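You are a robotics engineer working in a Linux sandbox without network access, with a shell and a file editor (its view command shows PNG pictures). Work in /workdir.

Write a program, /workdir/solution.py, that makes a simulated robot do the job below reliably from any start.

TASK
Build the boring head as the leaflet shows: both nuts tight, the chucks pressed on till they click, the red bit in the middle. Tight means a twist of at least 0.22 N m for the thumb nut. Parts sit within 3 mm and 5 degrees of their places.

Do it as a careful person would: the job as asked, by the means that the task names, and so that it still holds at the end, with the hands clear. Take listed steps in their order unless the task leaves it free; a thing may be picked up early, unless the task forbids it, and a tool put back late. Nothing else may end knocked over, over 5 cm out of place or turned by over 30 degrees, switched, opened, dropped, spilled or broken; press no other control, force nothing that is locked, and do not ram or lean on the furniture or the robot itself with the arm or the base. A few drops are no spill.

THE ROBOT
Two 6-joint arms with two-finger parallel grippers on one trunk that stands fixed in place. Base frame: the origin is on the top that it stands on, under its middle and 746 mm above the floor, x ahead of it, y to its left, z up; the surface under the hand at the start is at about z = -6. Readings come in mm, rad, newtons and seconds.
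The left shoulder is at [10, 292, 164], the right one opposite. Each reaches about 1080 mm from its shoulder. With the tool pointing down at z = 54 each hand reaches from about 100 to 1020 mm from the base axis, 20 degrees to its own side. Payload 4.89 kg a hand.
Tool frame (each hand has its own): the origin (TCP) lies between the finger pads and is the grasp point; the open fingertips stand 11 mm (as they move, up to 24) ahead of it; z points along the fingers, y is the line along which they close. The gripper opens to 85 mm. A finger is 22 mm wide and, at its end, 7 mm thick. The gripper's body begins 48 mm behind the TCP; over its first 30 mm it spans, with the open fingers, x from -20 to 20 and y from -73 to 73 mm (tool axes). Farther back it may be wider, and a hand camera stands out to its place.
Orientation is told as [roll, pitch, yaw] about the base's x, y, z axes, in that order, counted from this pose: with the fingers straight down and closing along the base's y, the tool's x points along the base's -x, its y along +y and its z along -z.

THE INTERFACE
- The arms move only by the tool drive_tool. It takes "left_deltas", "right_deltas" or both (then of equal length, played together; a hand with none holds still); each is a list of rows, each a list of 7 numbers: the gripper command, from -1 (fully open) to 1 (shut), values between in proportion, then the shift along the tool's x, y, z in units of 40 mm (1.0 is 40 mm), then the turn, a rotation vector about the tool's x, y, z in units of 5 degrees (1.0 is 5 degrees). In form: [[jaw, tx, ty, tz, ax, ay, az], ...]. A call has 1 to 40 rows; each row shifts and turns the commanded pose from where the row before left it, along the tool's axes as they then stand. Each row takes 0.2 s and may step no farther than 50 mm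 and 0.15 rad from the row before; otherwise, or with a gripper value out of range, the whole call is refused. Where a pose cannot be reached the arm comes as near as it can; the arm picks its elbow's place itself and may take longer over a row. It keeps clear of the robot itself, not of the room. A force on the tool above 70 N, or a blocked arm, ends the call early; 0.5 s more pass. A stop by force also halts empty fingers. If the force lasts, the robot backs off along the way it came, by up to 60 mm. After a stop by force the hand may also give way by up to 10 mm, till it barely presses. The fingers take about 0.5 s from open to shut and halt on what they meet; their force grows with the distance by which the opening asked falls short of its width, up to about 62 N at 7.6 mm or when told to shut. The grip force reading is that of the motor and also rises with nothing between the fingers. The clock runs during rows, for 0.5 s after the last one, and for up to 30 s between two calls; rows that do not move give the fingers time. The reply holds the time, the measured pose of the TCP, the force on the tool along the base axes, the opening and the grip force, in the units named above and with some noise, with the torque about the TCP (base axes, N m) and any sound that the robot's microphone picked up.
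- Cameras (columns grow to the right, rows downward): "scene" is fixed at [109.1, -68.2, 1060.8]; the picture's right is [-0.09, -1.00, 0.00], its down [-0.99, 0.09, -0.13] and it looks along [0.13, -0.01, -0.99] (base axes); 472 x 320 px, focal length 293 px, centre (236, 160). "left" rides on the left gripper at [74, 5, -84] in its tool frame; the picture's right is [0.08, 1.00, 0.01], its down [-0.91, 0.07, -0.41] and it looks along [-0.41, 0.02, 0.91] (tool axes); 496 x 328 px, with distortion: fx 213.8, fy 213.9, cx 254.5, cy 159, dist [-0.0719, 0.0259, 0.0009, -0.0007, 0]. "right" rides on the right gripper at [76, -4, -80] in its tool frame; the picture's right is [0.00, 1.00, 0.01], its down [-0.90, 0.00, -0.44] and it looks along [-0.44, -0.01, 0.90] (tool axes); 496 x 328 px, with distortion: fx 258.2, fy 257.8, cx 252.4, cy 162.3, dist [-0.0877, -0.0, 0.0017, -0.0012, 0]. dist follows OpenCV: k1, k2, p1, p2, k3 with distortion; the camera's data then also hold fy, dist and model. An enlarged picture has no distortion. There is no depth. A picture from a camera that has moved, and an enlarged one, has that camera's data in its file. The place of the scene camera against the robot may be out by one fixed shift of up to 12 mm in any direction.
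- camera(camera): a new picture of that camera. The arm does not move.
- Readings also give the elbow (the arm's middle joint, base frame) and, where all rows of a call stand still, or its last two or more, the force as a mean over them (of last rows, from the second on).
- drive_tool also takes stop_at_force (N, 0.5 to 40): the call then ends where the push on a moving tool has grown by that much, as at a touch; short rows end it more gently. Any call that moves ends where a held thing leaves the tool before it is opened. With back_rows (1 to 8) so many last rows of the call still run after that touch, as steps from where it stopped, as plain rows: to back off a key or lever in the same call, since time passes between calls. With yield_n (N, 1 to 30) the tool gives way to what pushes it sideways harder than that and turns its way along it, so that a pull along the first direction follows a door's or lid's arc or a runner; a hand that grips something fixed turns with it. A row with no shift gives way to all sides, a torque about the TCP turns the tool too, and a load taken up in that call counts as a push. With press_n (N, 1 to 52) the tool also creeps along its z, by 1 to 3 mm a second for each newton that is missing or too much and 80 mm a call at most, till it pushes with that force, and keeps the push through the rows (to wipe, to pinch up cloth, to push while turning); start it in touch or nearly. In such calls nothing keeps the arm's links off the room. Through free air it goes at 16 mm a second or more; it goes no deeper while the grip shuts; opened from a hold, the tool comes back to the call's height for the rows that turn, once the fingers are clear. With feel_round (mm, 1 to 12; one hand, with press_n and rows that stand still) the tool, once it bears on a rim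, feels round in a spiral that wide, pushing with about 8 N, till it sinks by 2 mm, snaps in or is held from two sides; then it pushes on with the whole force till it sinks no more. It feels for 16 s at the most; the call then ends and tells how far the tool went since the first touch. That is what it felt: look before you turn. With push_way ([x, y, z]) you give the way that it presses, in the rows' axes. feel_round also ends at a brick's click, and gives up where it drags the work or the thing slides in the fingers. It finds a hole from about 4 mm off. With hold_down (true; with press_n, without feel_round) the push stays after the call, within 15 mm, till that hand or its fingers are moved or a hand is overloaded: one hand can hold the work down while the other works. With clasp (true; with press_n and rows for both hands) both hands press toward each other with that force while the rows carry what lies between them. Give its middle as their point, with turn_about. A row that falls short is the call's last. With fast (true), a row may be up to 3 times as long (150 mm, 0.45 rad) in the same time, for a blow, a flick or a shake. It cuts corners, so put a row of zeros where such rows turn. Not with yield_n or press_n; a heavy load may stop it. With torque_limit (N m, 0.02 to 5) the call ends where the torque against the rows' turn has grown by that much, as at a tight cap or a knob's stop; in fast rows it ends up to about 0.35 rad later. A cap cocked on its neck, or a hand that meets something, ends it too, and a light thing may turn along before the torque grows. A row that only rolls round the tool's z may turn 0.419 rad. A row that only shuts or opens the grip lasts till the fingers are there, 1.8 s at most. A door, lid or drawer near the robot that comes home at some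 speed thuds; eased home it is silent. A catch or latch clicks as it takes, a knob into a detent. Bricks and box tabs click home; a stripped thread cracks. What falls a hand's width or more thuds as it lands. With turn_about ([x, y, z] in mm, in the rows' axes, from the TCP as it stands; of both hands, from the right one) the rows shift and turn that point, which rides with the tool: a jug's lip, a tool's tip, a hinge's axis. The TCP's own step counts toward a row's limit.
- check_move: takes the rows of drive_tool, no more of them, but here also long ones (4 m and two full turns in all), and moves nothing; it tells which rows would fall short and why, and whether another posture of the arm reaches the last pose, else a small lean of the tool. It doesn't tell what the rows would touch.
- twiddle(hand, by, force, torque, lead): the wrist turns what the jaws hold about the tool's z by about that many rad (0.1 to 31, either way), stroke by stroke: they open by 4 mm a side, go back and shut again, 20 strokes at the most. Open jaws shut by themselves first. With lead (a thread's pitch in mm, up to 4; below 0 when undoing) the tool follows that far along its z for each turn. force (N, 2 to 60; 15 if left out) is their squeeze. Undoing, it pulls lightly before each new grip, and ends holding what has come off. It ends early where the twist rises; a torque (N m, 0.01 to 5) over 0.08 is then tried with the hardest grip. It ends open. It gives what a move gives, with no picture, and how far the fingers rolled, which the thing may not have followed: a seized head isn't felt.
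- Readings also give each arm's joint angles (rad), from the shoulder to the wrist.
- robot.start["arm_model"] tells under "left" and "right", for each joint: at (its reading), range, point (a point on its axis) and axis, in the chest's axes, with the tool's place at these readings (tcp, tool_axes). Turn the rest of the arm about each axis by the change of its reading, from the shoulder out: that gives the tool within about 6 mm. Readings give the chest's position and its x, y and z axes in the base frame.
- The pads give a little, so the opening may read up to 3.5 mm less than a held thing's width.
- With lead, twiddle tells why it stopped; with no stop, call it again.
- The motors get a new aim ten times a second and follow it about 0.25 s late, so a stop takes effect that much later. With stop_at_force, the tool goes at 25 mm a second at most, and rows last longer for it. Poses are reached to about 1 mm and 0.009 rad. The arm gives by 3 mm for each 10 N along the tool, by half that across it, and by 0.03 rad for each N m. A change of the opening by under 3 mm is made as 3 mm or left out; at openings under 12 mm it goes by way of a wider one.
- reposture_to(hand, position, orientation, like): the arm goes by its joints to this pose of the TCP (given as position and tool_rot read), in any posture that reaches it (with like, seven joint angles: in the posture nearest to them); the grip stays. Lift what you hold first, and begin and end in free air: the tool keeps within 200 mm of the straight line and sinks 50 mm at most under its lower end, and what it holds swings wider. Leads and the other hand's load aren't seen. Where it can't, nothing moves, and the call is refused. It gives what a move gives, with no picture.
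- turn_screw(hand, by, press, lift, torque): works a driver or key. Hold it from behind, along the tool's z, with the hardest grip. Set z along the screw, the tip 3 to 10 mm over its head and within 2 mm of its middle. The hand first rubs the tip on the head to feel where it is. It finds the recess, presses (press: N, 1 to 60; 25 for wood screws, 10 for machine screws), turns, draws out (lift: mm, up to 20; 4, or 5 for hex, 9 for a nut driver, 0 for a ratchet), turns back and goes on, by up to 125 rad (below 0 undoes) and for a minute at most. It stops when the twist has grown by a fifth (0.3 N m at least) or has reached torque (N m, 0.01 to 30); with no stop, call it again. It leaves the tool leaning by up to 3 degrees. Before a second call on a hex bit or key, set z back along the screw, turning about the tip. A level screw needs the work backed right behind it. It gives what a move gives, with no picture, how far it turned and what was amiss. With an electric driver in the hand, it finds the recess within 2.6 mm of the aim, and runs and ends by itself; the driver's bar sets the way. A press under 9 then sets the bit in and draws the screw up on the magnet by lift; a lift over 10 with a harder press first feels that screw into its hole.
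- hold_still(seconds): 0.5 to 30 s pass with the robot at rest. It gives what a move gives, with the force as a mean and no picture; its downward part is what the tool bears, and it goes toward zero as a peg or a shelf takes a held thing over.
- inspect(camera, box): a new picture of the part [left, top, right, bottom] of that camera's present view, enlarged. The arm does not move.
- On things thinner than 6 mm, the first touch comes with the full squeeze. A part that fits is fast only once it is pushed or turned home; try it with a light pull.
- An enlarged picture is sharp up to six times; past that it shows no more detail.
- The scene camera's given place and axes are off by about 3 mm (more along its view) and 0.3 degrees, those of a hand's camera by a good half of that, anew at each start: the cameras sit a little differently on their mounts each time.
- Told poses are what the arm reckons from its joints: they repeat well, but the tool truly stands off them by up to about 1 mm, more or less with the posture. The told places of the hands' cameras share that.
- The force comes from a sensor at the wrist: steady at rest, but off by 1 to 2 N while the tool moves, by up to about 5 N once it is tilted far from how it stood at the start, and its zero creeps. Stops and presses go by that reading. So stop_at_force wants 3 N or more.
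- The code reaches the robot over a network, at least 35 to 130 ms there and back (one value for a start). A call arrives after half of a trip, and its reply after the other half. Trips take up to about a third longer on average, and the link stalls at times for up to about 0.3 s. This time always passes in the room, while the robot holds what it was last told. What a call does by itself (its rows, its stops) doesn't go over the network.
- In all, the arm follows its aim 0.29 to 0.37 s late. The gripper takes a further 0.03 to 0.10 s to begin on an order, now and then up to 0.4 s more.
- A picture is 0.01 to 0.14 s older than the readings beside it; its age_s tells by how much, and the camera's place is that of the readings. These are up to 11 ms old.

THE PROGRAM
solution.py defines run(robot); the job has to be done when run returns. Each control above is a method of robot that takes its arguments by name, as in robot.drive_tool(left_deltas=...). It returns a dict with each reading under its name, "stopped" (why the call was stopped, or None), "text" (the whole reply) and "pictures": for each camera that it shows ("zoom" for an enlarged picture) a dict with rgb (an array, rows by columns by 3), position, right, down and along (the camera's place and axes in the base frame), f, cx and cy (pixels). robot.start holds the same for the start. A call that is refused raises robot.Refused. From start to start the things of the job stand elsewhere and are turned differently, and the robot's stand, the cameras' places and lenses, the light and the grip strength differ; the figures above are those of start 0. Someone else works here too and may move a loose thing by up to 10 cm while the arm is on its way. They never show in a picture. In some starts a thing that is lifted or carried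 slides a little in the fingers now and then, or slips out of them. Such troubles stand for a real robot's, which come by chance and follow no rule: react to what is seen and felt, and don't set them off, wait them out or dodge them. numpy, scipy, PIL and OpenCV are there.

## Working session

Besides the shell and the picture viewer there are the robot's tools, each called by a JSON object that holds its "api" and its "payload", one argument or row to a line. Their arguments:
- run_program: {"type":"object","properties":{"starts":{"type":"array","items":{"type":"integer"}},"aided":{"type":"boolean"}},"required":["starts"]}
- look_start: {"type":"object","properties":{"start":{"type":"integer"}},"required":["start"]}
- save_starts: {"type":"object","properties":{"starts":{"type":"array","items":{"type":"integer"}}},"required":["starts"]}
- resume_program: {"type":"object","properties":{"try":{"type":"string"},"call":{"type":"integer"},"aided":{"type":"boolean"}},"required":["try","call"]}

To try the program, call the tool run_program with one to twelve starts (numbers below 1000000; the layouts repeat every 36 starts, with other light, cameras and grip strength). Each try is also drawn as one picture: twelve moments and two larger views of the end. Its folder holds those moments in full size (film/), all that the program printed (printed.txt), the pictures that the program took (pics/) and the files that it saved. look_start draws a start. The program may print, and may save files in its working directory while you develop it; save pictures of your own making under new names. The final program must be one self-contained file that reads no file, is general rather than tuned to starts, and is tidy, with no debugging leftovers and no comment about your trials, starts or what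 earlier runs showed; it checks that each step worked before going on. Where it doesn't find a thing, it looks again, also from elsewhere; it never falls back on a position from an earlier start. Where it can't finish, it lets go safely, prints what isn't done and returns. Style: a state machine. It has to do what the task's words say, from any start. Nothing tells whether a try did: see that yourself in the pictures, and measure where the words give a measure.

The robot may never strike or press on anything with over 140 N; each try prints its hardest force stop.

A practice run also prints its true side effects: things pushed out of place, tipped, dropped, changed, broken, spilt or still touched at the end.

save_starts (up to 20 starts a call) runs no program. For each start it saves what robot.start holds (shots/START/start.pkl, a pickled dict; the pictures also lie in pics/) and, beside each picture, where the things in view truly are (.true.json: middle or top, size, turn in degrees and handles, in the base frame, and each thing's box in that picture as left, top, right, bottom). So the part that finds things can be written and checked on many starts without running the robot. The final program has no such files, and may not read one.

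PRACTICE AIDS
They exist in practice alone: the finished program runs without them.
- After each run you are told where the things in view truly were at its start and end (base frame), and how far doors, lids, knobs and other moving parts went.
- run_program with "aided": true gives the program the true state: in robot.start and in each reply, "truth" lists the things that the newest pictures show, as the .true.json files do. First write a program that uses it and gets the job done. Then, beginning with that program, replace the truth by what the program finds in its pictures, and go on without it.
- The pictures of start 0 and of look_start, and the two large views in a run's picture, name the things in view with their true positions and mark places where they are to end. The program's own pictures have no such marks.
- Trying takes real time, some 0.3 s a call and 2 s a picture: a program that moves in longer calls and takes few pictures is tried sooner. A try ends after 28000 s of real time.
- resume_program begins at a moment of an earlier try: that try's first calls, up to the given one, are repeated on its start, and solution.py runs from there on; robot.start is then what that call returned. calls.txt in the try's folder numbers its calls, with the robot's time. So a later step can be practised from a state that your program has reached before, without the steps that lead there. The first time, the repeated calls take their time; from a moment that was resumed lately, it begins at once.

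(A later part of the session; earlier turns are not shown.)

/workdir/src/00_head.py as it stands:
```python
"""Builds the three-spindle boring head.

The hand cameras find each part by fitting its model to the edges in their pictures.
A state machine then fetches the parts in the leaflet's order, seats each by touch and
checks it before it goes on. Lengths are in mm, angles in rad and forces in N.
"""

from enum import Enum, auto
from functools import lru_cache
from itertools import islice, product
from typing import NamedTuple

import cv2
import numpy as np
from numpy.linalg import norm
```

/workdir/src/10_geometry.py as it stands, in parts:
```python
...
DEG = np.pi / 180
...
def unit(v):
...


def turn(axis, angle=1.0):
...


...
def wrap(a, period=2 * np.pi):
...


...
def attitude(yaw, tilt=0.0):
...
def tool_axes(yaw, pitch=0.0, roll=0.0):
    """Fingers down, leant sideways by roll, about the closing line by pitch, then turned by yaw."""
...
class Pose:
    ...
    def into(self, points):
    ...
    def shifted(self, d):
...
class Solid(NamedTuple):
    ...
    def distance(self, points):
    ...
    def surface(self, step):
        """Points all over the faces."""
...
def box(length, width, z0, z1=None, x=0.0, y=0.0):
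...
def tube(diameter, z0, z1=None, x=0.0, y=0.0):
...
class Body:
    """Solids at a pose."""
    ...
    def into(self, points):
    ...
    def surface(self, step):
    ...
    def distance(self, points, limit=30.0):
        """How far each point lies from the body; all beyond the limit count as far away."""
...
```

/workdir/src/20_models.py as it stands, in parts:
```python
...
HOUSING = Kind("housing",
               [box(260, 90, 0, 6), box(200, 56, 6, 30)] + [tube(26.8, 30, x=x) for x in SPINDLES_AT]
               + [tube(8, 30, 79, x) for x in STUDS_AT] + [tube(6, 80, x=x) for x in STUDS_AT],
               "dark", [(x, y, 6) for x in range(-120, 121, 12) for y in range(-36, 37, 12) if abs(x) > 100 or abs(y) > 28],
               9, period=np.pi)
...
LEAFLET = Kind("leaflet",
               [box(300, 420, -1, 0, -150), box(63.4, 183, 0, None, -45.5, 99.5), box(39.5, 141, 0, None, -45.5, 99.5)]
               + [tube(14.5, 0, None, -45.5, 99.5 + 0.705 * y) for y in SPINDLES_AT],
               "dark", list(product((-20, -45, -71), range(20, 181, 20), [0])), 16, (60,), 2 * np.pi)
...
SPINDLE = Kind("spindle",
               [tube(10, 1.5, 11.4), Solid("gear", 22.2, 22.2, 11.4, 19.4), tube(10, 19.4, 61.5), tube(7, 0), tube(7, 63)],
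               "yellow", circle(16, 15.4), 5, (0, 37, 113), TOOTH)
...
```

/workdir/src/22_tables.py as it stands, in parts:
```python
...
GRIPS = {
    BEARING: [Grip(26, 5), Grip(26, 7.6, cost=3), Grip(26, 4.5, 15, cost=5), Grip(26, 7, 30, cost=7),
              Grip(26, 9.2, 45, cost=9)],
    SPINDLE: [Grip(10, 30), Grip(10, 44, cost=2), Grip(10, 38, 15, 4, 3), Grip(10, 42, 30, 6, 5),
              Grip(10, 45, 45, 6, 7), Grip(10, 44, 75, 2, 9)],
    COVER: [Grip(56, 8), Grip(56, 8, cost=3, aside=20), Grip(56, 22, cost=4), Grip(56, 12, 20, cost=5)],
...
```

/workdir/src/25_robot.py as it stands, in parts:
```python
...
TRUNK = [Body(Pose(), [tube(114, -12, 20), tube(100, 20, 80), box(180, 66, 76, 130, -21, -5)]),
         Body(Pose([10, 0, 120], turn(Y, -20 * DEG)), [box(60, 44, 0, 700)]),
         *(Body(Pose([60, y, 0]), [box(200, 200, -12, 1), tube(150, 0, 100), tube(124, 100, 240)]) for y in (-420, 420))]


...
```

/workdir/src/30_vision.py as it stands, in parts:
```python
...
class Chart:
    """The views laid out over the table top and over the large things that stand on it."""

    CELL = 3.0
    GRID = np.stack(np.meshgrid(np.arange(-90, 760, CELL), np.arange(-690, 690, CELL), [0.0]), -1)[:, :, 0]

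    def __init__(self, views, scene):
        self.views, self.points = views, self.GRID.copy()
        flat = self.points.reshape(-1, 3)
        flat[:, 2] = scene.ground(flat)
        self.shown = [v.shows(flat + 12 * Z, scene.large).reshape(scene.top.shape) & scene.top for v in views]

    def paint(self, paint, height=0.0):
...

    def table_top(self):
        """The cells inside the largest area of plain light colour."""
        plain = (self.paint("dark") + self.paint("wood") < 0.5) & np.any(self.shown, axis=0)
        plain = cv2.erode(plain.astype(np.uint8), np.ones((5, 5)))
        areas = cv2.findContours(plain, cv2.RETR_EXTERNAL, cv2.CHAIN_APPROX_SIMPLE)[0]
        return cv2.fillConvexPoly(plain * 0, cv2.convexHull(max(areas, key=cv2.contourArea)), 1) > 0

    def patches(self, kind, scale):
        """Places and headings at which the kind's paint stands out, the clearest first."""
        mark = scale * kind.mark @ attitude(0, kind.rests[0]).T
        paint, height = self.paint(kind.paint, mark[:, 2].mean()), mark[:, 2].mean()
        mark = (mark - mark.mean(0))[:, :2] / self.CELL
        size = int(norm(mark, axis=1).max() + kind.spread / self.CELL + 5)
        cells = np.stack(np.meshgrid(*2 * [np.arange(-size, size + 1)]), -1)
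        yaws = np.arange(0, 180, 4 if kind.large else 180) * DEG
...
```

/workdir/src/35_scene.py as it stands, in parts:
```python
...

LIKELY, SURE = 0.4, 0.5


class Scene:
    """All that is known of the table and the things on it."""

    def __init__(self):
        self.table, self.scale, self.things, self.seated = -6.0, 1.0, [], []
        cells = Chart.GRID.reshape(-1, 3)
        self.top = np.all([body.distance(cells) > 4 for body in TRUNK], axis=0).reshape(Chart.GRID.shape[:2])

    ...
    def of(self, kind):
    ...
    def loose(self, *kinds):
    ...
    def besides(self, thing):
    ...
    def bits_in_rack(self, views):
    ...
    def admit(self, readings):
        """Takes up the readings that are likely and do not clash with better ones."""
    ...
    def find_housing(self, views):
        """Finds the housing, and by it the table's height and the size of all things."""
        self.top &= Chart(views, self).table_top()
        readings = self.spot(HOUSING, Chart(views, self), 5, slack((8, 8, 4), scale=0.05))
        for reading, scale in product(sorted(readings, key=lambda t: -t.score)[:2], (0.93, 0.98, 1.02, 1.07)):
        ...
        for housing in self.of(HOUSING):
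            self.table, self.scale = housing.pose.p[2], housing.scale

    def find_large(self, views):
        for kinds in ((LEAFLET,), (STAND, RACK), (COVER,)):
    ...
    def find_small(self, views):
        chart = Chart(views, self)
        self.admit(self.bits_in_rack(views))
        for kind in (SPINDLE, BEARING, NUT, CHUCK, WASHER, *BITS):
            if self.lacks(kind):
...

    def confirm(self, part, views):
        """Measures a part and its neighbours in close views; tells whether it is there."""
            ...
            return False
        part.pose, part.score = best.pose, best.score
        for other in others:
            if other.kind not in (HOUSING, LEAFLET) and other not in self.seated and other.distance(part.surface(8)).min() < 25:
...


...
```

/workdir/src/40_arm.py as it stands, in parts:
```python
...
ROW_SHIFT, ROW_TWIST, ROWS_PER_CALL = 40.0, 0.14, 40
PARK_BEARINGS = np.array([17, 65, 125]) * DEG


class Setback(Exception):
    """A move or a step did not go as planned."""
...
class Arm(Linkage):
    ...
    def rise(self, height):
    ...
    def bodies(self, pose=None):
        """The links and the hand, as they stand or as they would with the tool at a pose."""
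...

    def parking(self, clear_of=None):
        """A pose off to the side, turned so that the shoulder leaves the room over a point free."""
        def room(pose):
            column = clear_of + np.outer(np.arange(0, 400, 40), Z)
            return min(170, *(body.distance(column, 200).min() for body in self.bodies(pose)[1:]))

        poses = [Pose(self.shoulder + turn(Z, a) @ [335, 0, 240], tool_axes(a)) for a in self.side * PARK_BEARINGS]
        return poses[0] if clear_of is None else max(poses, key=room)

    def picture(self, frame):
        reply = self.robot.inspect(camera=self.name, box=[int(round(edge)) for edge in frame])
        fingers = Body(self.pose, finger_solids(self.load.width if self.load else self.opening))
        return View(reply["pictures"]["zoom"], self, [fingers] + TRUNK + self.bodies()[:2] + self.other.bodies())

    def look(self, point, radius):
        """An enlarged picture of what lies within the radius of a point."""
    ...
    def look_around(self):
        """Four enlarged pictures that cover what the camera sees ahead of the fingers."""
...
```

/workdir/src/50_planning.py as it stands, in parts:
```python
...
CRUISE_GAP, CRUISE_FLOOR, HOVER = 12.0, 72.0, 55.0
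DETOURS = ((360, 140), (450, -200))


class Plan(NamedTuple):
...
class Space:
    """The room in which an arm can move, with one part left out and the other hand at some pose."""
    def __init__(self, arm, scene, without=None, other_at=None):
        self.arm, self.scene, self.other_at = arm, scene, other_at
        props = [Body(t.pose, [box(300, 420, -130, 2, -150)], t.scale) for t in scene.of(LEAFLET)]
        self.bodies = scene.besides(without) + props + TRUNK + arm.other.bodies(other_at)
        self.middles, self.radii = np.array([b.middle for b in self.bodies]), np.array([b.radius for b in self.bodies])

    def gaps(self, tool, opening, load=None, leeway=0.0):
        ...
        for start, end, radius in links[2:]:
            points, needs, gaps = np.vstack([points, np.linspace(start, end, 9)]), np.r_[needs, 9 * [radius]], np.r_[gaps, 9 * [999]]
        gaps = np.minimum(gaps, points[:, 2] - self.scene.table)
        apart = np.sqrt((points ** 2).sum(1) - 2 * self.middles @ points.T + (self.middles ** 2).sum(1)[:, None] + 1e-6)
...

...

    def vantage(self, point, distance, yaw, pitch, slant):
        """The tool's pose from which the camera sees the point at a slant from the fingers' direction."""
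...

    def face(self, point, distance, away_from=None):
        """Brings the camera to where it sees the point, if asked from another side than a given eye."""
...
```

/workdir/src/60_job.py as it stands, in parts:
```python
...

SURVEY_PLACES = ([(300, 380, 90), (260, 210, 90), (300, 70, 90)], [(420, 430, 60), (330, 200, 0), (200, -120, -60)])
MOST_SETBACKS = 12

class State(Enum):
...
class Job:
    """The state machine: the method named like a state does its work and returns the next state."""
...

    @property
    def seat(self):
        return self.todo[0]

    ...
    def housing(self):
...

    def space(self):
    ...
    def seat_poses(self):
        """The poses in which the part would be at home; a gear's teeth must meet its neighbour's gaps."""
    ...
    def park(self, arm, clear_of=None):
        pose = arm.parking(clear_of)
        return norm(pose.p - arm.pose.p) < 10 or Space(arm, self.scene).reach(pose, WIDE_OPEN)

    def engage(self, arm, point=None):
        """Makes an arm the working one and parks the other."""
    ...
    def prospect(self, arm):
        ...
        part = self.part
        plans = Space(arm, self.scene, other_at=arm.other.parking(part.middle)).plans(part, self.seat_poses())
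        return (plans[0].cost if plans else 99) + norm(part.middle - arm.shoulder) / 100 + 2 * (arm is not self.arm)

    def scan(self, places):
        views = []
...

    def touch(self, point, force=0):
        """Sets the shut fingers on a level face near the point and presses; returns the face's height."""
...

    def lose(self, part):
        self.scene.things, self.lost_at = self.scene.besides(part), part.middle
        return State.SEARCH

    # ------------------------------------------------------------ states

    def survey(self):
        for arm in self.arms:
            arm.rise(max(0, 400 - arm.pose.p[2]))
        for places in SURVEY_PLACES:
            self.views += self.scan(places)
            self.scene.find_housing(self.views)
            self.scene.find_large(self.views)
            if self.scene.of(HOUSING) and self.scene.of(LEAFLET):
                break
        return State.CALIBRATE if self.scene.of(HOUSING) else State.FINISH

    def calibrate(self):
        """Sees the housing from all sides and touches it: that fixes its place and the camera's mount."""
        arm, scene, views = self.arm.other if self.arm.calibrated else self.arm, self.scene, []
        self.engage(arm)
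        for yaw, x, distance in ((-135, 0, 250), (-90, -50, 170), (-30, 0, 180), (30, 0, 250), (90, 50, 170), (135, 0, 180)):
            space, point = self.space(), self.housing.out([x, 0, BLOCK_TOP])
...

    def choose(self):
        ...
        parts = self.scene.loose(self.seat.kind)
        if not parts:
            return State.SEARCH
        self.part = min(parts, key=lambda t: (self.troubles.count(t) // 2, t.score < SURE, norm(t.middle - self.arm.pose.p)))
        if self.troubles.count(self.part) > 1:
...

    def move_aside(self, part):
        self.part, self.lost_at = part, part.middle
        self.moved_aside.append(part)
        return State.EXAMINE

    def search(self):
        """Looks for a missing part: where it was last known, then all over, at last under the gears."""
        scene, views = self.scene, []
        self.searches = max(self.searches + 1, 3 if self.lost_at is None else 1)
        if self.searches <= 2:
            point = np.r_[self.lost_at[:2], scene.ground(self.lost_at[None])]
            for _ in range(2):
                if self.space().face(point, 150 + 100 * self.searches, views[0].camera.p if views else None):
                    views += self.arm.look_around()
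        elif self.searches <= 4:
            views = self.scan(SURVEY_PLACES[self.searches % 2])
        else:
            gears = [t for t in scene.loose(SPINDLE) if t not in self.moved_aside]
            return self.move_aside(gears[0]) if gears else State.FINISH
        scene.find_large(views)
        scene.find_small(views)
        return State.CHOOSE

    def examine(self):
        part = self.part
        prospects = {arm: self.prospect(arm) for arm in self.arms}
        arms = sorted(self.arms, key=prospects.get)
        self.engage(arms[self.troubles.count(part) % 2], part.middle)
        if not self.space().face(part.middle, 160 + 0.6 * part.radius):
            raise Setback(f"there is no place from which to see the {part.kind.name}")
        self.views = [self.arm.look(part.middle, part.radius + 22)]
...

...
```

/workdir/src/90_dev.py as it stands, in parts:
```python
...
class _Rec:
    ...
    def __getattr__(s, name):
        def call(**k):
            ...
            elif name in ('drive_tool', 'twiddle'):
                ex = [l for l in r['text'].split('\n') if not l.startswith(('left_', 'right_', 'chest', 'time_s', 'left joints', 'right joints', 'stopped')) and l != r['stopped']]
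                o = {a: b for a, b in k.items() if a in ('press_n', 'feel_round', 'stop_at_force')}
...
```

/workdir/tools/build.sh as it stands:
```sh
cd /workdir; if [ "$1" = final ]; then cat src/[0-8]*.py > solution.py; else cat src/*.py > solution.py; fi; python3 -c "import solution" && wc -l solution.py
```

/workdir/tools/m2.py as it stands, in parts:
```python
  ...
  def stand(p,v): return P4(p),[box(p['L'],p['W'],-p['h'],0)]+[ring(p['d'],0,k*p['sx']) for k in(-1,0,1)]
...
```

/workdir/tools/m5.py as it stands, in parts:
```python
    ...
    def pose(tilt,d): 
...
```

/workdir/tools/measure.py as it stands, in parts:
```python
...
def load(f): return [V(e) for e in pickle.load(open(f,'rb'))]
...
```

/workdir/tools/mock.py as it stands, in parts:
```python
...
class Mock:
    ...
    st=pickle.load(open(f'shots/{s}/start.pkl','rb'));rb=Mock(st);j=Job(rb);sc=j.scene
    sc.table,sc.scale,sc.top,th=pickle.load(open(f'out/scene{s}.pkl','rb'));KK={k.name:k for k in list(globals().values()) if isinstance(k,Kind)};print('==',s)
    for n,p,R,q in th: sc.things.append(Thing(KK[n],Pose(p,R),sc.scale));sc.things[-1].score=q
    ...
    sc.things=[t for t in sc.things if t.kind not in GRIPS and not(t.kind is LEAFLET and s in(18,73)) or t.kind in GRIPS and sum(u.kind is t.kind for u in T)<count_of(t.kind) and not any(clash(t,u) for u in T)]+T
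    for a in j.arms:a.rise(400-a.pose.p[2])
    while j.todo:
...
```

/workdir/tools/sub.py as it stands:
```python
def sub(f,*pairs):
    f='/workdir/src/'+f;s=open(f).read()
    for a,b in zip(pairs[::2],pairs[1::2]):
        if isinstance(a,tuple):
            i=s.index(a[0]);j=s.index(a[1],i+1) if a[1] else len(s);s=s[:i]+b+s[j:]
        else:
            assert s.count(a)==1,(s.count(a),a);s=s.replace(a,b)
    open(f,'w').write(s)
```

{"api": "run_program", "payload": {
  "starts": [12,19,14],
  "aided": true
}}

```text
start 12: the program ran to its end; ended at 13 s after 10 calls; force stops 0; side effects: none; picture: runs/013_start12/film.png
truly, at the start (base frame, mm): ball bearing middle [537.0, 143.0, -1.0], turned -48.0 degrees; geared spindle middle [522.0, 205.0, 26.0], turned -2.0 degrees; ball bearing middle [236.0, 72.0, -1.0], turned -11.0 degrees; geared spindle middle [169.0, 145.0, 26.0], turned -4.0 degrees; ball bearing middle [519.0, -11.0, -1.0], turned 33.0 degrees; geared spindle middle [133.0, 30.0, 26.0], turned -130.0 degrees; gear cover middle [401.0, -264.0, 9.0], turned 103.0 degrees; thick washer middle [308.0, -184.0, 24.0], turned -101.0 degrees; thick washer middle [299.0, -231.0, 24.0], turned -101.0 degrees; quick chuck middle [458.0, -29.0, 3.0], turned 54.0 degrees; quick chuck middle [387.0, 4.0, 3.0], turned 168.0 degrees; quick chuck middle [117.0, -147.0, 3.0], turned 80.0 degrees; thumb nut middle [262.0, 369.0, 1.0], turned 116.0 degrees; thumb nut middle [164.0, -67.0, 1.0], turned -16.0 degrees; head leaflet middle [659.0, -42.0, 122.0], turned -101.0 degrees
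truly, at the end (base frame, mm): ball bearing middle [537.0, 143.0, -1.0], turned -48.0 degrees; geared spindle middle [522.0, 205.0, 26.0], turned -2.0 degrees; ball bearing middle [236.0, 72.0, -1.0], turned -11.0 degrees; geared spindle middle [169.0, 145.0, 26.0], turned -4.0 degrees; ball bearing middle [519.0, -11.0, -1.0], turned 33.0 degrees; geared spindle middle [133.0, 30.0, 26.0], turned -130.0 degrees; black dowel bit middle [288.0, -284.0, 34.0], turned -101.0 degrees; red dowel bit middle [271.0, -368.0, 34.0], turned -101.0 degrees; black dowel bit middle [280.0, -326.0, 34.0], turned -101.0 degrees; gear cover middle [401.0, -264.0, 9.0], turned 103.0 degrees; thick washer middle [308.0, -184.0, 24.0], turned -101.0 degrees; thick washer middle [299.0, -231.0, 24.0], turned -101.0 degrees; quick chuck middle [458.0, -29.0, 3.0], turned 54.0 degrees; quick chuck middle [387.0, 4.0, 3.0], turned 168.0 degrees; quick chuck middle [117.0, -147.0, 3.0], turned 80.0 degrees; thumb nut middle [262.0, 369.0, 1.0], turned 116.0 degrees
     #10 dr  p[ 350.4 -564.   403.7] F[0.  0.1 0.1] o85.3 the arm was blocked (forearm on something outside); the commanded pose is now the measured one ['the right forearm leant on something, up to 42 N', 'hardest press of base, trunk or arm so far: 34 N', 'stops so far: 1']
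Traceback (most recent call last):
  File "solution.py", line 1568, in run
    global JOB; JOB = Job(rec); JOB.run()
                                ~~~~~~~^^
  File "solution.py", line 1579, in probe
    print(sp.reach(Pose([330, -600, 400], tool_axes(-45*DEG)), 85))
          ~~~~~~~~^^^^^^^^^^^^^^^^^^^^^^^^^^^^^^^^^^^^^^^^^^^^^^^^
  File "solution.py", line 1080, in reach
    self.arm.follow(poses, None if self.arm.load else opening)
    ~~~~~~~~~~~~~~~^^^^^^^^^^^^^^^^^^^^^^^^^^^^^^^^^^^^^^^^^^^
  File "solution.py", line 919, in follow
    raise Setback(f"the {self.name} hand did not get where it was sent ({self.stopped or 'out of reach'})")
<run_path>.Setback: the right hand did not get where it was sent (stopped in row 7 (right hand): the arm was blocked (forearm on something outside); the commanded pose is now the measured one)
END sim 13s real 9s cpu 0s

start 19: the program ran to its end; ended at 40 s after 23 calls; force stops 0; side effects: none; picture: runs/013_start19/film.png
truly, at the start (base frame, mm): ball bearing middle [341.0, 299.0, -2.0], turned -142.0 degrees; geared spindle middle [132.0, -72.0, 23.0], turned 3.0 degrees; geared spindle middle [343.0, -158.0, 23.0], turned -110.0 degrees; ball bearing middle [456.0, 149.0, -2.0], turned 121.0 degrees; geared spindle middle [128.0, -261.0, 23.0], turned 99.0 degrees; black dowel bit middle [302.0, -444.0, 30.0], turned -94.0 degrees; red dowel bit middle [299.0, -483.0, 30.0], turned -94.0 degrees; black dowel bit middle [296.0, -522.0, 30.0], turned -94.0 degrees; gear cover middle [439.0, -92.0, 7.0], turned 92.0 degrees; thick washer middle [302.0, -352.0, 21.0], turned -101.0 degrees; thick washer middle [305.0, -396.0, 21.0], turned -94.0 degrees; quick chuck middle [191.0, -129.0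, 2.0], turned 97.0 degrees; quick chuck middle [71.0, -84.0, 2.0], turned 160.0 degrees; thumb nut middle [215.0, -357.0, 0.0], turned 135.0 degrees; head leaflet middle [616.0, -87.0, 124.0], turned -91.0 degrees
truly, at the end (base frame, mm): ball bearing middle [341.0, 299.0, -2.0], turned -142.0 degrees; geared spindle middle [132.0, -72.0, 23.0], turned 3.0 degrees; geared spindle middle [343.0, -158.0, 23.0], turned -110.0 degrees; ball bearing middle [456.0, 149.0, -2.0], turned 121.0 degrees; geared spindle middle [112.0, -307.0, 19.0], turned 104.0 degrees; black dowel bit middle [302.0, -444.0, 30.0], turned -94.0 degrees; red dowel bit middle [299.0, -483.0, 30.0], turned -94.0 degrees; black dowel bit middle [296.0, -522.0, 30.0], turned -94.0 degrees; gear cover middle [439.0, -92.0, 7.0], turned 92.0 degrees; thick washer middle [302.0, -352.0, 21.0], turned -101.0 degrees; thick washer middle [305.0, -396.0, 21.0], turned -94.0 degrees; quick chuck middle [191.0, -129.0, 2.0], turned 97.0 degrees; quick chuck middle [71.0, -84.0, 2.0], turned 160.0 degrees; quick chuck middle [103.0, -576.0, 2.0], turned -87.0 degrees; thumb nut middle [215.0, -357.0, 0.0], turned 135.0 degrees
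     #3 dr  p[559.6 -31.5 400. ] F[ 0.5  0.1 -1.6] o85.3  ['head pan, tilt: [-0.393, 1.157]']
     #4 dr  p[ 404.9 -445.   399.9] F[-0.3 -0.2 -0.5] o85.3  ['head pan, tilt: [-0.393, 1.157]']
     #6 dr  p[380.5 517.6 403.7] F[ 0.3 -0.4 -0.3] o85.3  ['head pan, tilt: [-0.393, 1.157]']
     #8 dr  p[ 380.2 -518.3  404. ] F[-0.2 -0.1 -0.2] o85.3  ['head pan, tilt: [-0.393, 1.157]']
     #10 dr  p[ 329.8 -600.   399.9] F[ 0.  -0.7  1.1] o85.3  ['head pan, tilt: [-0.393, 1.157]']
True
     #11 dr {'stop_at_force': 6} p[ 239.8 -757.4  400.1] F[ 0.8  0.6 -0.1] o85.3 TOUCH ['head pan, tilt: [-0.393, 1.157]']
wall True [ 239.8 -757.4  400.1]
     #12 dr  p[ 330.1 -600.4  401.3] F[-0.6 -0.6 -0.1] o85.3  ['head pan, tilt: [-0.393, 1.157]']
     #14 dr  p[ 200.1 -303.5   66.7] F[-0.2  0.1  0.6] o85.3  ['head pan, tilt: [-0.393, 1.157]']
look [ 155. -336.    0.] [ 200.1 -303.5   66.7]
     #17 dr  p[ 228.9 -391.1   65. ] F[0.1 0.6 1. ] o85.3  ['head pan, tilt: [-0.393, 1.157]']
look [ 182. -424.    0.] [ 228.9 -391.1   65. ]
     #20 dr  p[ 153.3 -600.6   65.1] F[-0.6  1.2  0. ] o85.3  ['head pan, tilt: [-0.393, 1.157]']
look [ 103. -576.    0.] [ 153.3 -600.6   65.1]
     #23 dr  p[ 379.2 -516.5  404.7] F[-0.6 -0.6 -0.1] o85.3  ['head pan, tilt: [-0.393, 1.157]']
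END sim 40s real 30s cpu 1s

start 14: the program ran to its end; ended at 22 s after 14 calls; force stops 0; side effects: none; picture: runs/013_start14/film.png
truly, at the start (base frame, mm): ball bearing middle [6.0, 266.0, 0.0], turned 11.0 degrees; geared spindle middle [355.0, 340.0, 10.0], turned -142.0 degrees; ball bearing middle [424.0, -88.0, 0.0], turned 105.0 degrees; geared spindle middle [185.0, 127.0, 26.0], turned 168.0 degrees; ball bearing middle [387.0, 241.0, 0.0], turned 137.0 degrees; geared spindle middle [4.0, 107.0, 26.0], turned -85.0 degrees; black dowel bit middle [402.0, -320.0, 33.0], turned -77.0 degrees; red dowel bit middle [384.0, -242.0, 33.0], turned -77.0 degrees; black dowel bit middle [393.0, -281.0, 33.0], turned -77.0 degrees; gear cover middle [374.0, 78.0, 9.0], turned -102.0 degrees; thick washer middle [371.0, -149.0, 23.0], turned -71.0 degrees; thick washer middle [373.0, -194.0, 23.0], turned -77.0 degrees; quick chuck middle [226.0, -122.0, 4.0], turned -174.0 degrees; quick chuck middle [98.0, -58.0, 4.0], turned -24.0 degrees; quick chuck middle [344.0, -255.0, 4.0], turned 97.0 degrees; thumb nut middle [479.0, -49.0, 2.0], turned -134.0 degrees
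truly, at the end (base frame, mm): ball bearing middle [6.0, 266.0, 0.0], turned 11.0 degrees; geared spindle middle [355.0, 340.0, 10.0], turned -142.0 degrees; ball bearing middle [424.0, -88.0, 0.0], turned 105.0 degrees; geared spindle middle [185.0, 127.0, 26.0], turned 168.0 degrees; ball bearing middle [387.0, 241.0, 0.0], turned 137.0 degrees; geared spindle middle [4.0, 107.0, 26.0], turned -85.0 degrees; black dowel bit middle [402.0, -320.0, 33.0], turned -77.0 degrees; red dowel bit middle [384.0, -242.0, 33.0], turned -77.0 degrees; gear cover middle [374.0, 78.0, 9.0], turned -102.0 degrees; thick washer middle [371.0, -149.0, 23.0], turned -71.0 degrees; thick washer middle [373.0, -194.0, 23.0], turned -77.0 degrees; quick chuck middle [226.0, -122.0, 4.0], turned -174.0 degrees; quick chuck middle [98.0, -58.0, 4.0], turned -24.0 degrees; quick chuck middle [344.0, -255.0, 4.0], turned 97.0 degrees; thumb nut middle [479.0, -49.0, 2.0], turned -134.0 degrees; thumb nut middle [123.0, 41.0, 2.0], turned -98.0 degrees
True
     #11 dr {'stop_at_force': 6} p[ 331.  -589.9  405.5] F[0.7 4.6 2.2] o85.1 TOUCH 
wall True [ 331.  -589.9  405.5]
Traceback (most recent call last):
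  File "solution.py", line 1568, in run
    global JOB; JOB = Job(rec); JOB.run()
                                ~~~~~~~^^
  File "solution.py", line 1584, in probe
    if j.space().face(p, 170): print('look', p, r.pose.p); r.look(p, 80)
       ~~~~~~~~~~~~~~^^^^^^^^
  File "solution.py", line 1097, in face
    return any(self.reach(tool, WIDE_OPEN) for tool in islice(tools, 20))
  File "solution.py", line 1097, in <genexpr>
    return any(self.reach(tool, WIDE_OPEN) for tool in islice(tools, 20))
               ~~~~~~~~~~^^^^^^^^^^^^^^^^^
  File "solution.py", line 1080, in reach
    self.arm.follow(poses, None if self.arm.load else opening)
    ~~~~~~~~~~~~~~~^^^^^^^^^^^^^^^^^^^^^^^^^^^^^^^^^^^^^^^^^^^
  File "solution.py", line 919, in follow
    raise Setback(f"the {self.name} hand did not get where it was sent ({self.stopped or 'out of reach'})")
<run_path>.Setback: the right hand did not get where it was sent (out of reach)
END sim 22s real 16s cpu 0s
```

```bash
cd /workdir && export OMP_NUM_THREADS=1 OPENBLAS_NUM_THREADS=1 && python3 - <<'E'
exec(open('tools/env.py').read())
for f in sorted(glob.glob('out/scene*.pkl')):
    table,s,top,th=pickle.load(open(f,'rb'));P={n:Pose(p,R) for n,p,R,q in th};H=P['housing'];yaw=wrap(H.yaw-np.pi/2,np.pi);H=Pose(H.p,attitude(yaw))
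    c=H.into(Chart.GRID[top]);print(f[9:-4],f'{s:.2f}',H.p.round(),round(yaw/DEG,1),'x',c[:,0].min().round(),c[:,0].max().round(),'left@0,200',[c[abs(c[:,0]-x)<5,1].max().round().item() for x in(-50,200)],'right',[c[abs(c[:,0]-x)<5,1].min().round().item() for x in(-50,200)],*[(n[:2],H.into(P[n].p)[:2].round().tolist(),round(wrap(P[n].yaw-yaw,np.pi/2)/DEG)) for n in('rack','stand','leaflet')])
E
python3 tools/mont.py out/a.png 3 1 runs/013_start19/pics/*zoom.png runs/013_start19/film/0[579]*
```

```text
14 0.99 [272.  21.  -7.] 12.8 x -370.0 513.0 left@0,200 [568.0, 626.0] right [-622.0, -621.0] ('ra', [50.0, -270.0], 0) ('st', [49.0, 270.0], 0) ('le', [243.0, -115.0], 5)
15 0.98 [288. -69.  -2.] 0.0 x -369.0 471.0 left@0,200 [627.0, 627.0] right [-516.0, -507.0] ('ra', [50.0, -270.0], 0) ('st', [50.0, 270.0], 0) ('le', [255.0, -98.0], 8)
17 1.05 [ 279. -113.  -10.] -3.9 x -370.0 489.0 left@0,200 [627.0, 629.0] right [-540.0, -517.0] ('ra', [50.0, -272.0], 0) ('st', [50.0, 271.0], 0) ('le', [250.0, -71.0], 5)
18 1.01 [273.   4.  -1.] -14.4 x -371.0 512.0 left@0,200 [622.0, 623.0] right [-343.0, -610.0] ('ra', [49.0, -269.0], 0) ('st', [49.0, 268.0], 0) ('le', [485.0, -327.0], 0)
19 0.97 [ 272. -161.   -5.] -3.8 x -369.0 498.0 left@0,200 [622.0, 623.0] right [-479.0, -442.0] ('ra', [49.0, -269.0], 0) ('st', [50.0, 270.0], 0) ('le', [244.0, 90.0], 3)
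4 1.06 [229. -67.  -7.] 3.2 x -328.0 540.0 left@0,200 [617.0, 621.0] right [-621.0, -626.0] ('ra', [50.0, -270.0], 0) ('st', [49.0, 269.0], 0) ('le', [241.0, -48.0], -4)
7 1.03 [274. -22.  -1.] 9.5 x -369.0 504.0 left@0,200 [586.0, 622.0] right [-621.0, -623.0] ('ra', [48.0, -270.0], 0) ('st', [50.0, 268.0], 0) ('le', [249.0, 30.0], 0)
73 1.08 [264.   1.  -1.] 11.4 x -371.0 524.0 left@0,200 [587.0, 614.0] right [-585.0, -620.0] ('ra', [49.0, -270.0], 0) ('st', [51.0, 270.0], 0) ('le', [493.0, 340.0], 0)
8 1.03 [288.  28.  -7.] -3.5 x -368.0 495.0 left@0,200 [618.0, 621.0] right [-623.0, -617.0] ('ra', [52.0, -269.0], 0) ('st', [46.0, 271.0], 1) ('le', [279.0, -13.0], 0)
9 0.91 [306.   6.   2.] 8.1 x -370.0 491.0 left@0,200 [622.0, 611.0] right [-621.0, -624.0] ('ra', [49.0, -268.0], 0) ('st', [50.0, 268.0], 0) ('le', [244.0, 21.0], 2)
```

View /workdir/out/a.png

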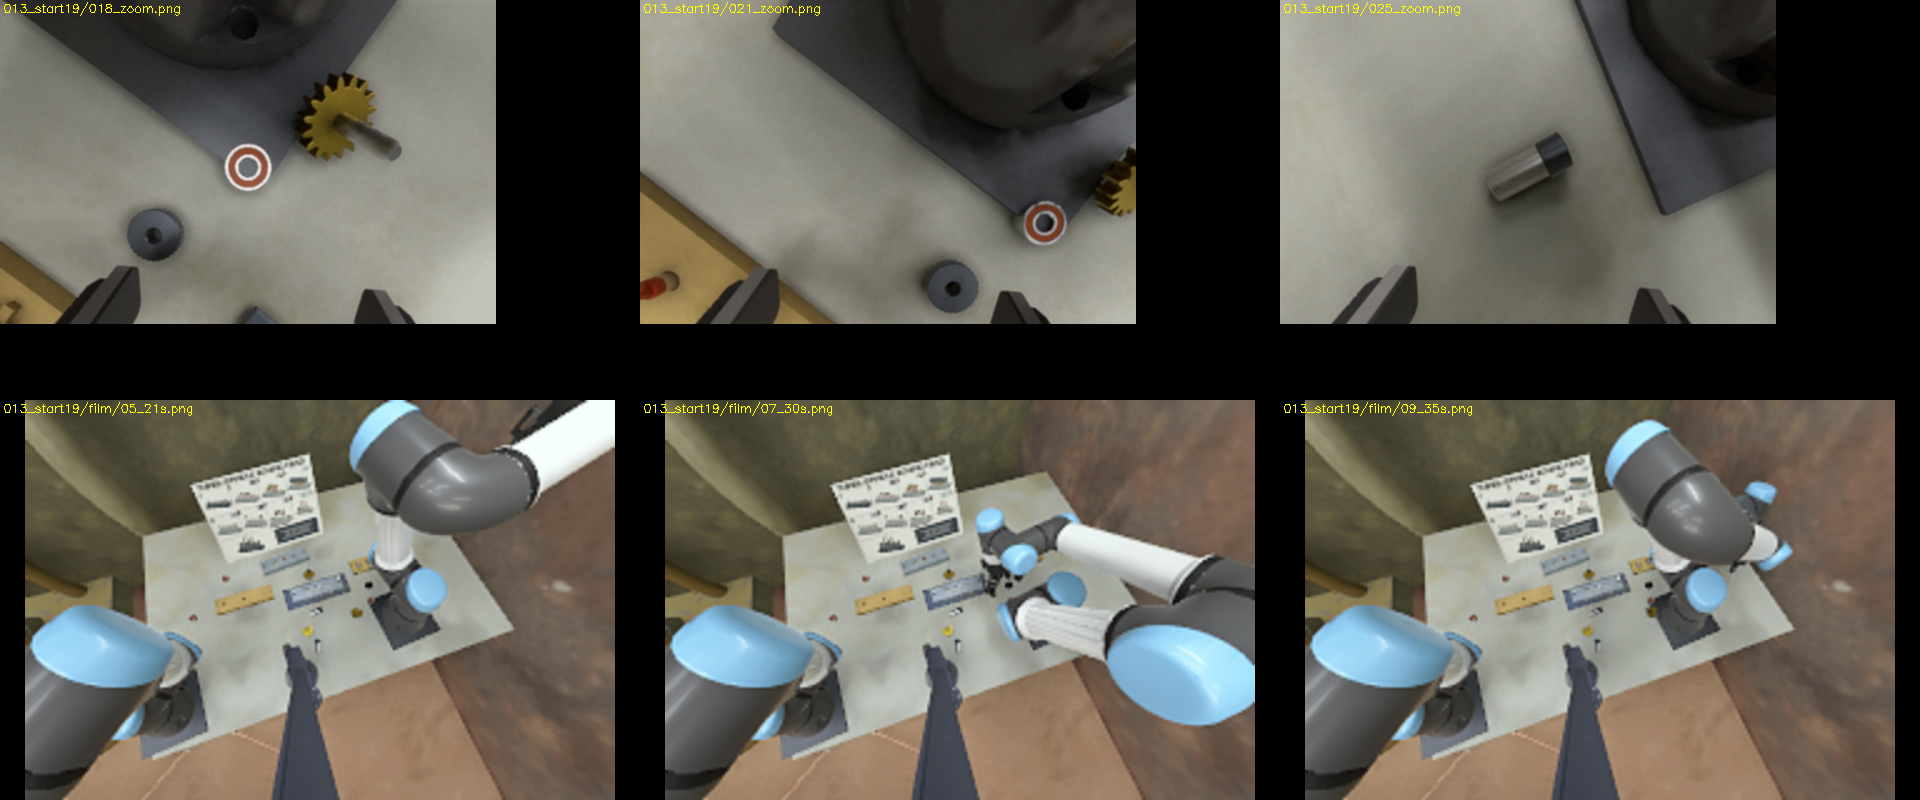

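```bash
cd /workdir && export OMP_NUM_THREADS=1 OPENBLAS_NUM_THREADS=1 && python3 - <<'E'
exec(open('/workdir/tools/sub.py').read())
sub('25_robot.py',
'''         *(Body(Pose([60, y, 0]), [box(200, 200, -12, 1), tube(150, 0, 100), tube(124, 100, 240)]) for y in (-420, 420))]
''','''         *(Body(Pose([60, y, 0]), [tube(150, -12, 20), tube(130, 20, 100), tube(124, 100, 240)]) for y in (-420, 420))]
FOOT_PLATES = [Body(Pose([60, y, 0]), [box(200, 200, -12, 0)]) for y in (-420, 420)]
''')
sub('30_vision.py',('    def table_top(self):','    def patches'),'','np.arange(-90, 760, CELL), np.arange(-690, 690, CELL)','np.arange(-120, 720, CELL), np.arange(-780, 690, CELL)')
sub('35_scene.py',
'LIKELY, SURE = 0.4, 0.5\n','''LIKELY, SURE = 0.4, 0.5

# The room around the housing, which is bolted to the middle of the bench; x points away from the robot.
WORK_AREA = box(760, 1230, -50, 50, 20)
SIDE_WALL = box(3000, 200, -700, 1500, 0, -745)
LEAFLET_ROOM, UNKNOWN_ROOM = box(400, 900, 0, 285, 420), box(1200, 1400, 0, 285)
''',
('        cells = Chart.GRID.reshape(-1, 3)\n','    @property\n    def large'),'''        self.place_bench(Pose([280, 90, 0]))

    def place_bench(self, pose):
        cells, shape = Chart.GRID.reshape(-1, 3), Chart.GRID.shape[:2]
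        free = np.all([body.distance(cells) > 4 for body in TRUNK], axis=0)
        self.bench, self.top = pose, (free & (Body(pose, [WORK_AREA]).distance(cells) < 0)).reshape(shape)
        self.unseen = self.top.copy()

    @property
    def fixtures(self):
        """The wall, and the leaflet with its props or else all the room in which it may stand."""
        props = [Body(t.pose, [box(300, 420, -130, 2, -150)], t.scale) for t in self.of(LEAFLET)]
        doubt = Body(self.bench, [LEAFLET_ROOM if self.of(HOUSING) else UNKNOWN_ROOM])
        return [Body(self.bench, [SIDE_WALL])] + (props or [doubt])

''',
'        self.top &= Chart(views, self).table_top()\n','',
'''            self.table, self.scale = housing.pose.p[2], housing.scale
''','''            self.table, self.scale = housing.pose.p[2], housing.scale
            self.place_bench(Pose(housing.pose.p, attitude(wrap(housing.pose.yaw - np.pi / 2, np.pi))))
''',
'''        self.admit(self.bits_in_rack(views))
''','''        seen = np.any([~self.top, *chart.shown], axis=0)
        self.unseen &= cv2.erode(seen.astype(np.uint8), np.ones((9, 9))) == 0
        self.admit(self.bits_in_rack(views))
''',
'    def confirm(self, part, views):','''    def mark_unseen(self, point, radius, unseen=True):
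        self.unseen[self.top & (norm((Chart.GRID - point)[..., :2], axis=2) < radius)] = unseen

    def blind_spot(self, near):
        """A point amid a part of the table that is still to be searched, near the given one; None if there is none."""
        share = cv2.GaussianBlur(self.unseen.astype(np.float32), (0, 0), 20) * self.unseen
        costs = np.where(share > 0.08, norm(Chart.GRID - near, axis=2) - 250 * share, np.inf)
        return Chart.GRID.reshape(-1, 3)[costs.argmin()] if costs.min() < np.inf else None

    def confirm(self, part, views):''',
'''        part.pose, part.score = best.pose, best.score
''','''        sunk = self.table - best.surface(2)[:, 2].min()
        part.pose, part.score = best.pose.shifted(sunk * Z * (sunk > -1.5)), max(best.score, SURE + 0.01)
''')
sub('40_arm.py',('    def parking(self','    def picture'),'','PARK_BEARINGS = np.array([17, 65, 125]) * DEG\n','',
'[fingers] + TRUNK + self','[fingers] + TRUNK + FOOT_PLATES + self')
sub('50_planning.py',
'        props = [Body(t.pose, [box(300, 420, -130, 2, -150)], t.scale) for t in scene.of(LEAFLET)]\n','','+ props +','+ scene.fixtures +',
'DETOURS = ((360, 140), (450, -200))\n','DETOURS = ((360, 140), (450, -200))\nPARK_BEARINGS = np.array([17, 5, -7, -18, 40, 65, 125]) * DEG\n',
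'''            points, needs, gaps = np.vstack([points, np.linspace(start, end, 9)]), np.r_[needs, 9 * [radius]], np.r_[gaps, 9 * [999]]
''','''            inset = 0.6 * radius * unit(end - start)
            points = np.vstack([points, np.linspace(start + inset, end - inset, 9)])
            needs, gaps = np.r_[needs, 9 * [radius]], np.r_[gaps, 9 * [999]]
''',
'    def vantage(self','''    def parking(self, clear_of=None):
        """A pose off to the side, if asked turned so that the shoulder leaves the room over a point free."""
        def room(pose):
            column = clear_of + np.outer(np.arange(0, 400, 40), Z)
            return min(170, *(body.distance(column, 200).min() for body in arm.bodies(pose)[1:]))

        arm, wall = self.arm, self.scene.fixtures[0]
        poses = [Pose(arm.shoulder + turn(Z, a) @ [335, 0, 240], tool_axes(a)) for a in arm.side * PARK_BEARINGS]
        poses = [pose for pose in poses if all(wall.distance(b.surface(40)).min() > 25 for b in arm.bodies(pose))] or poses[3:4]
        return poses[0] if clear_of is None else max(poses, key=room)

    def vantage(self''')
sub('60_job.py',
('SURVEY_PLACES = ','MOST_SET'),'SURVEY_POINTS = ((330, 350), (130, 130), (400, 40))\n',
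'arm.parking(clear_of)','Space(arm, self.scene).parking(clear_of)',
'''        plans = Space(arm, self.scene, other_at=arm.other.parking(part.middle)).plans(part, self.seat_poses())
''','''        parked = Space(arm.other, self.scene).parking(part.middle)
        plans = Space(arm, self.scene, other_at=parked).plans(part, self.seat_poses())
''',
('    def scan(self, places):','    def touch('),'''    def face(self, point, distance):
        """Turns a camera on the point: that of the nearer arm, or else the other's."""
        for arm in sorted(self.arms, key=lambda arm: norm(point - arm.shoulder) - 200 * (arm is self.arm)):
            self.engage(arm, point)
            if self.space().face(point, distance):
                return True
        return False

''',
'''        self.scene.things, self.lost_at = self.scene.besides(part), part.middle
''','''        self.scene.things, self.lost_at = self.scene.besides(part), part.middle
        self.scene.mark_unseen(part.middle, np.inf)
''',
('    def survey(self):','    def calibrate'),'''    def survey(self):
        """Looks over the whole table from high up for the large things."""
        for arm in self.arms:
            arm.rise(max(0, 400 - arm.pose.p[2]))
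        for arm, (x, y) in product(self.arms[::-1], SURVEY_POINTS):
            self.engage(arm)
            if self.space().face(np.array([x + 40 * self.setbacks, y * arm.side, 0]), 450):
                self.views += arm.look_around()
        self.scene.find_housing(self.views)
        if not self.scene.of(HOUSING):
            raise Setback("the housing is not to be seen")
        self.scene.find_large(self.views)
        self.lost_at = self.housing.middle
        return State.CALIBRATE

''',
'''        if not parts:
            return State.SEARCH
''','''        if not parts or any(map(self.scene.lacks, GRIPS)) and self.scene.blind_spot(self.lost_at) is not None:
            return State.SEARCH
''',
'''        self.moved_aside.append(part)
''','''        self.moved_aside.append(part)
        self.scene.mark_unseen(part.middle, 60)
''',
('    def search(self):','    def examine'),'''    def search(self):
        """Looks for missing parts: closely at doubtful ones, then where it has not looked, at last under the gears."""
        scene = self.scene
        for part in scene.loose(*GRIPS):
            if part.score <= SURE:
                if not (self.face(part.middle, 180) and scene.confirm(part, [self.arm.look(part.middle, part.radius + 22)])):
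                    scene.things.remove(part)
                    scene.mark_unseen(part.middle, 40, False)
                return State.CHOOSE
        point = scene.blind_spot(self.lost_at)
        if point is not None:
            scene.mark_unseen(point, 60, False)
            if self.face(point, 340 - 50 * self.searches):
                views = self.arm.look_around()
                scene.find_large(views)
                scene.find_small(views)
            return State.CHOOSE
        for gear in scene.loose(SPINDLE):
            if gear not in self.moved_aside:
                return self.move_aside(gear)
        self.searches += 1
        scene.mark_unseen(self.lost_at, np.inf)
        return State.CHOOSE if self.searches < 3 else State.FINISH

''')
sub('90_dev.py',"'chest', 'time_s'","'chest', 'head pan', 'time_s'")
s=open('tools/mock.py').read()
s=s.replace("sc.table,sc.scale,sc.top,th=","sc.table,sc.scale,_,th=").replace("    for a in j.arms:a.rise","    sc.place_bench(Pose(j.housing.pose.p,attitude(wrap(j.housing.pose.yaw-np.pi/2,np.pi))))\n    for a in j.arms:a.rise")
open('tools/mock.py','w').write(s)
E
(python3 tools/mock.py 73 4 7 8 9 > out/m1.txt 2>&1 & python3 tools/mock.py 14 15 17 18 19 > out/m2.txt 2>&1; wait); cat out/m1.txt out/m2.txt | cut -c1-150; cat > tools/t4.py <<'E'
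__name__='x';exec(open('tools/mock.py').read())
for s in (0,12,19):
    rb=Mock(pickle.load(open(f'shots/{s}/start.pkl','rb')));j=Job(rb)
    for a in j.arms:a.rise(400-a.pose.p[2])
    for arm, (x, y) in product(j.arms[::-1], SURVEY_POINTS):
        j.engage(arm);print(s,arm.name,j.space().face(np.array([x, y * arm.side, 0]), 450),arm.pose.p,(arm.pose*arm.lens).z,arm.other.pose.p,rb.n)
E
python3 tools/t4.py
```

```text
== 73
== 4
chuck 0.90 [ 115. -177.    3.] t93 right face True 1.4+0.5+0.0s rows 18 plans 8 (39.2, (46, 23, 90, 7), 63, False, 0.05) [380. 518. 404.]
== 7
bearing 0.90 [ 106. -232.    3.] t0 right face True 0.1+1.0+0.0s rows 74 plans 36 (17.1, (26, 4.5, 15, 0), 41, False, 0.0) [380. 518. 404.]
chuck 0.90 [ 292. -172.    7.] t93 right face True 0.1+0.3+0.0s rows 25 plans 0 None [380. 518. 404.]
chuck 0.90 [ 292. -172.    7.] t93 left face True 0.1+0.4+0.0s rows 52 plans 0 None [ 393. -379.  404.]
== 8
== 9
nut 0.90 [ 84. -39.   5.] t0 right face True 0.0+0.3+0.1s rows 35 plans 5 (8.8, (29.3, 8, 30, 0), 41, True, 0.0) [380. 518. 404.]
== 14
spindle 0.90 [355. 340.  11.] t113 right face True 0.3+0.1+0.0s rows 108 plans 2 (36.4, (10, 44, 75, 2), 24, False, 0.0) [-132.  694.  404.]
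chuck 0.90 [ 344. -255.    5.] t93 right face True 0.1+0.3+0.0s rows 20 plans 2 (40.2, (46, 23, 90, 7), 60, False, -0.05) [380. 518. 404.]
== 15
chuck 0.90 [ 103. -257.    9.] t93 right face True 0.0+0.2+0.0s rows 15 plans 2 (40.1, (46, 23, 90, 1.5), 59, False, 0.05) [380. 518. 404.]
chuck 0.90 [ 182. -424.    9.] t93 left face True 6.3+0.4+2.3s rows 67 plans 4 None [ 379. -316.  404.]
chuck 0.90 [ 182. -424.    9.] t93 right face True 0.3+0.1+0.0s rows 59 plans 0 None [380. 518. 404.]
== 17
chuck 0.90 [ 212. -127.    3.] t93 right face True 0.0+0.5+0.0s rows 17 plans 3 (40.0, (46, 23, 90, 1.5), 62, False, -0.05) [380. 518. 404.]
chuck 0.90 [ 371. -366.    3.] t93 right face True 0.0+0.5+0.0s rows 13 plans 8 (39.8, (18, 30, 90, 2.2), 33, False, 0.26) [380. 518. 404.]
== 18
bearing 0.90 [462.  96.   3.] t0 left face True 0.1+0.4+0.0s rows 28 plans 0 None [ 394. -449.  404.]
bearing 0.90 [462.  96.   3.] t0 right face True 0.1+0.5+0.0s rows 70 plans 0 None [380. 518. 404.]
nut 0.90 [ 416. -208.    5.] t0 right face True 0.1+0.6+0.2s rows 55 plans 8 (8.5, (29.3, 8, 30, 0), 44, True, 0.0) [380. 518. 404.]
chuck 0.90 [459. -71.   7.] t93 right face True 0.2+0.3+0.0s rows 46 plans 1 (40.9, (46, 23, 90, 1.5), 60, False, -0.05) [380. 518. 404.]
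== 19
Traceback (most recent call last):
  File "/workdir/tools/mock.py", line 40, in <module>
    t0=time.time();n=rb.n;j.engage(a,part.middle);f=j.space().face(part.middle,170);t1=time.time();sp=j.space();pl=sp.plans(part,j.seat_poses());t2=ti
                          ~~~~~~~~^^^^^^^^^^^^^^^
  File "/workdir/src/60_job.py", line 78, in engage
    raise Setback(f"there is no way to park the {arm.other.name} arm")
Setback: there is no way to park the right arm
0 right True [ 409.39 -344.5   349.4 ] [ 0.14 -0.01 -0.99] [380.36 517.94 404.  ] 39
0 right True [164.93 -58.49 349.4 ] [ 0.08  0.11 -0.99] [380.36 517.94 404.  ] 58
0 right True [479.39 -34.5  349.4 ] [ 0.14 -0.01 -0.99] [380.36 517.94 404.  ] 69
0 left True [406.79 345.4  346.57] [ 0.1   0.02 -0.99] [ 378.6  -316.48  404.  ] 92
0 left True [206.79 125.4  346.57] [ 0.1   0.02 -0.99] [ 378.6  -316.48  404.  ] 105
0 left True [468.8   74.41 346.57] [ 0.08  0.07 -0.99] [ 378.6  -316.48  404.  ] 114
12 right True [ 411.63 -344.5   342.05] [ 0.07  0.02 -1.  ] [380.36 517.94 404.  ] 31
12 right True [166.05 -56.56 342.05] [ 0.02  0.07 -1.  ] [380.36 517.94 404.  ] 50
12 right True [481.63 -34.5  342.05] [ 0.07  0.02 -1.  ] [380.36 517.94 404.  ] 61
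12 left True [414.52 353.7  344.47] [ 0.09 -0.04 -1.  ] [ 378.6  -316.48  404.  ] 84
12 left True [214.52 133.7  344.47] [ 0.09 -0.04 -1.  ] [ 378.6  -316.48  404.  ] 97
12 left True [471.35  85.46 344.47] [ 0.1   0.01 -1.  ] [ 378.6  -316.48  404.  ] 106
19 right True [ 405.6  -345.2   344.22] [ 0.11  0.03 -0.99] [380.36 517.94 404.  ] 39
19 right True [163.65 -62.12 344.22] [ 0.03  0.11 -0.99] [380.36 517.94 404.  ] 58
19 right True [475.6  -35.2  344.22] [ 0.11  0.03 -0.99] [380.36 517.94 404.  ] 69
19 left True [409.01 349.3  349.84] [ 0.19  0.02 -0.98] [ 378.6  -316.48  404.  ] 92
19 left True [209.01 129.3  349.84] [ 0.19  0.02 -0.98] [ 378.6  -316.48  404.  ] 105
19 left True [468.77  78.9  349.84] [ 0.15  0.11 -0.98] [ 378.6  -316.48  404.  ] 114
```

```bash
cd /workdir && export OMP_NUM_THREADS=1 OPENBLAS_NUM_THREADS=1 && python3 - <<'E'
exec(open('/workdir/tools/sub.py').read())
sub('00_head.py','islice, product','islice, product, takewhile')
sub('50_planning.py','[17, 5, -7, -18, 40, 65, 125]','[-18, -7, 5, 17, 40, 65, 95, 125]',
('        poses = [pose for pose in poses if all(wall','    def vantage'),'''        poses[1:] = takewhile(lambda pose: all(wall.distance(b.surface(40)).min() > 25 for b in arm.bodies(pose)), poses[1:])
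        usual = poses[:4][-1]
        return usual if clear_of is None else max([usual] + poses, key=room)

''')
E
sh tools/build.sh
```

```text
1611 solution.py
```

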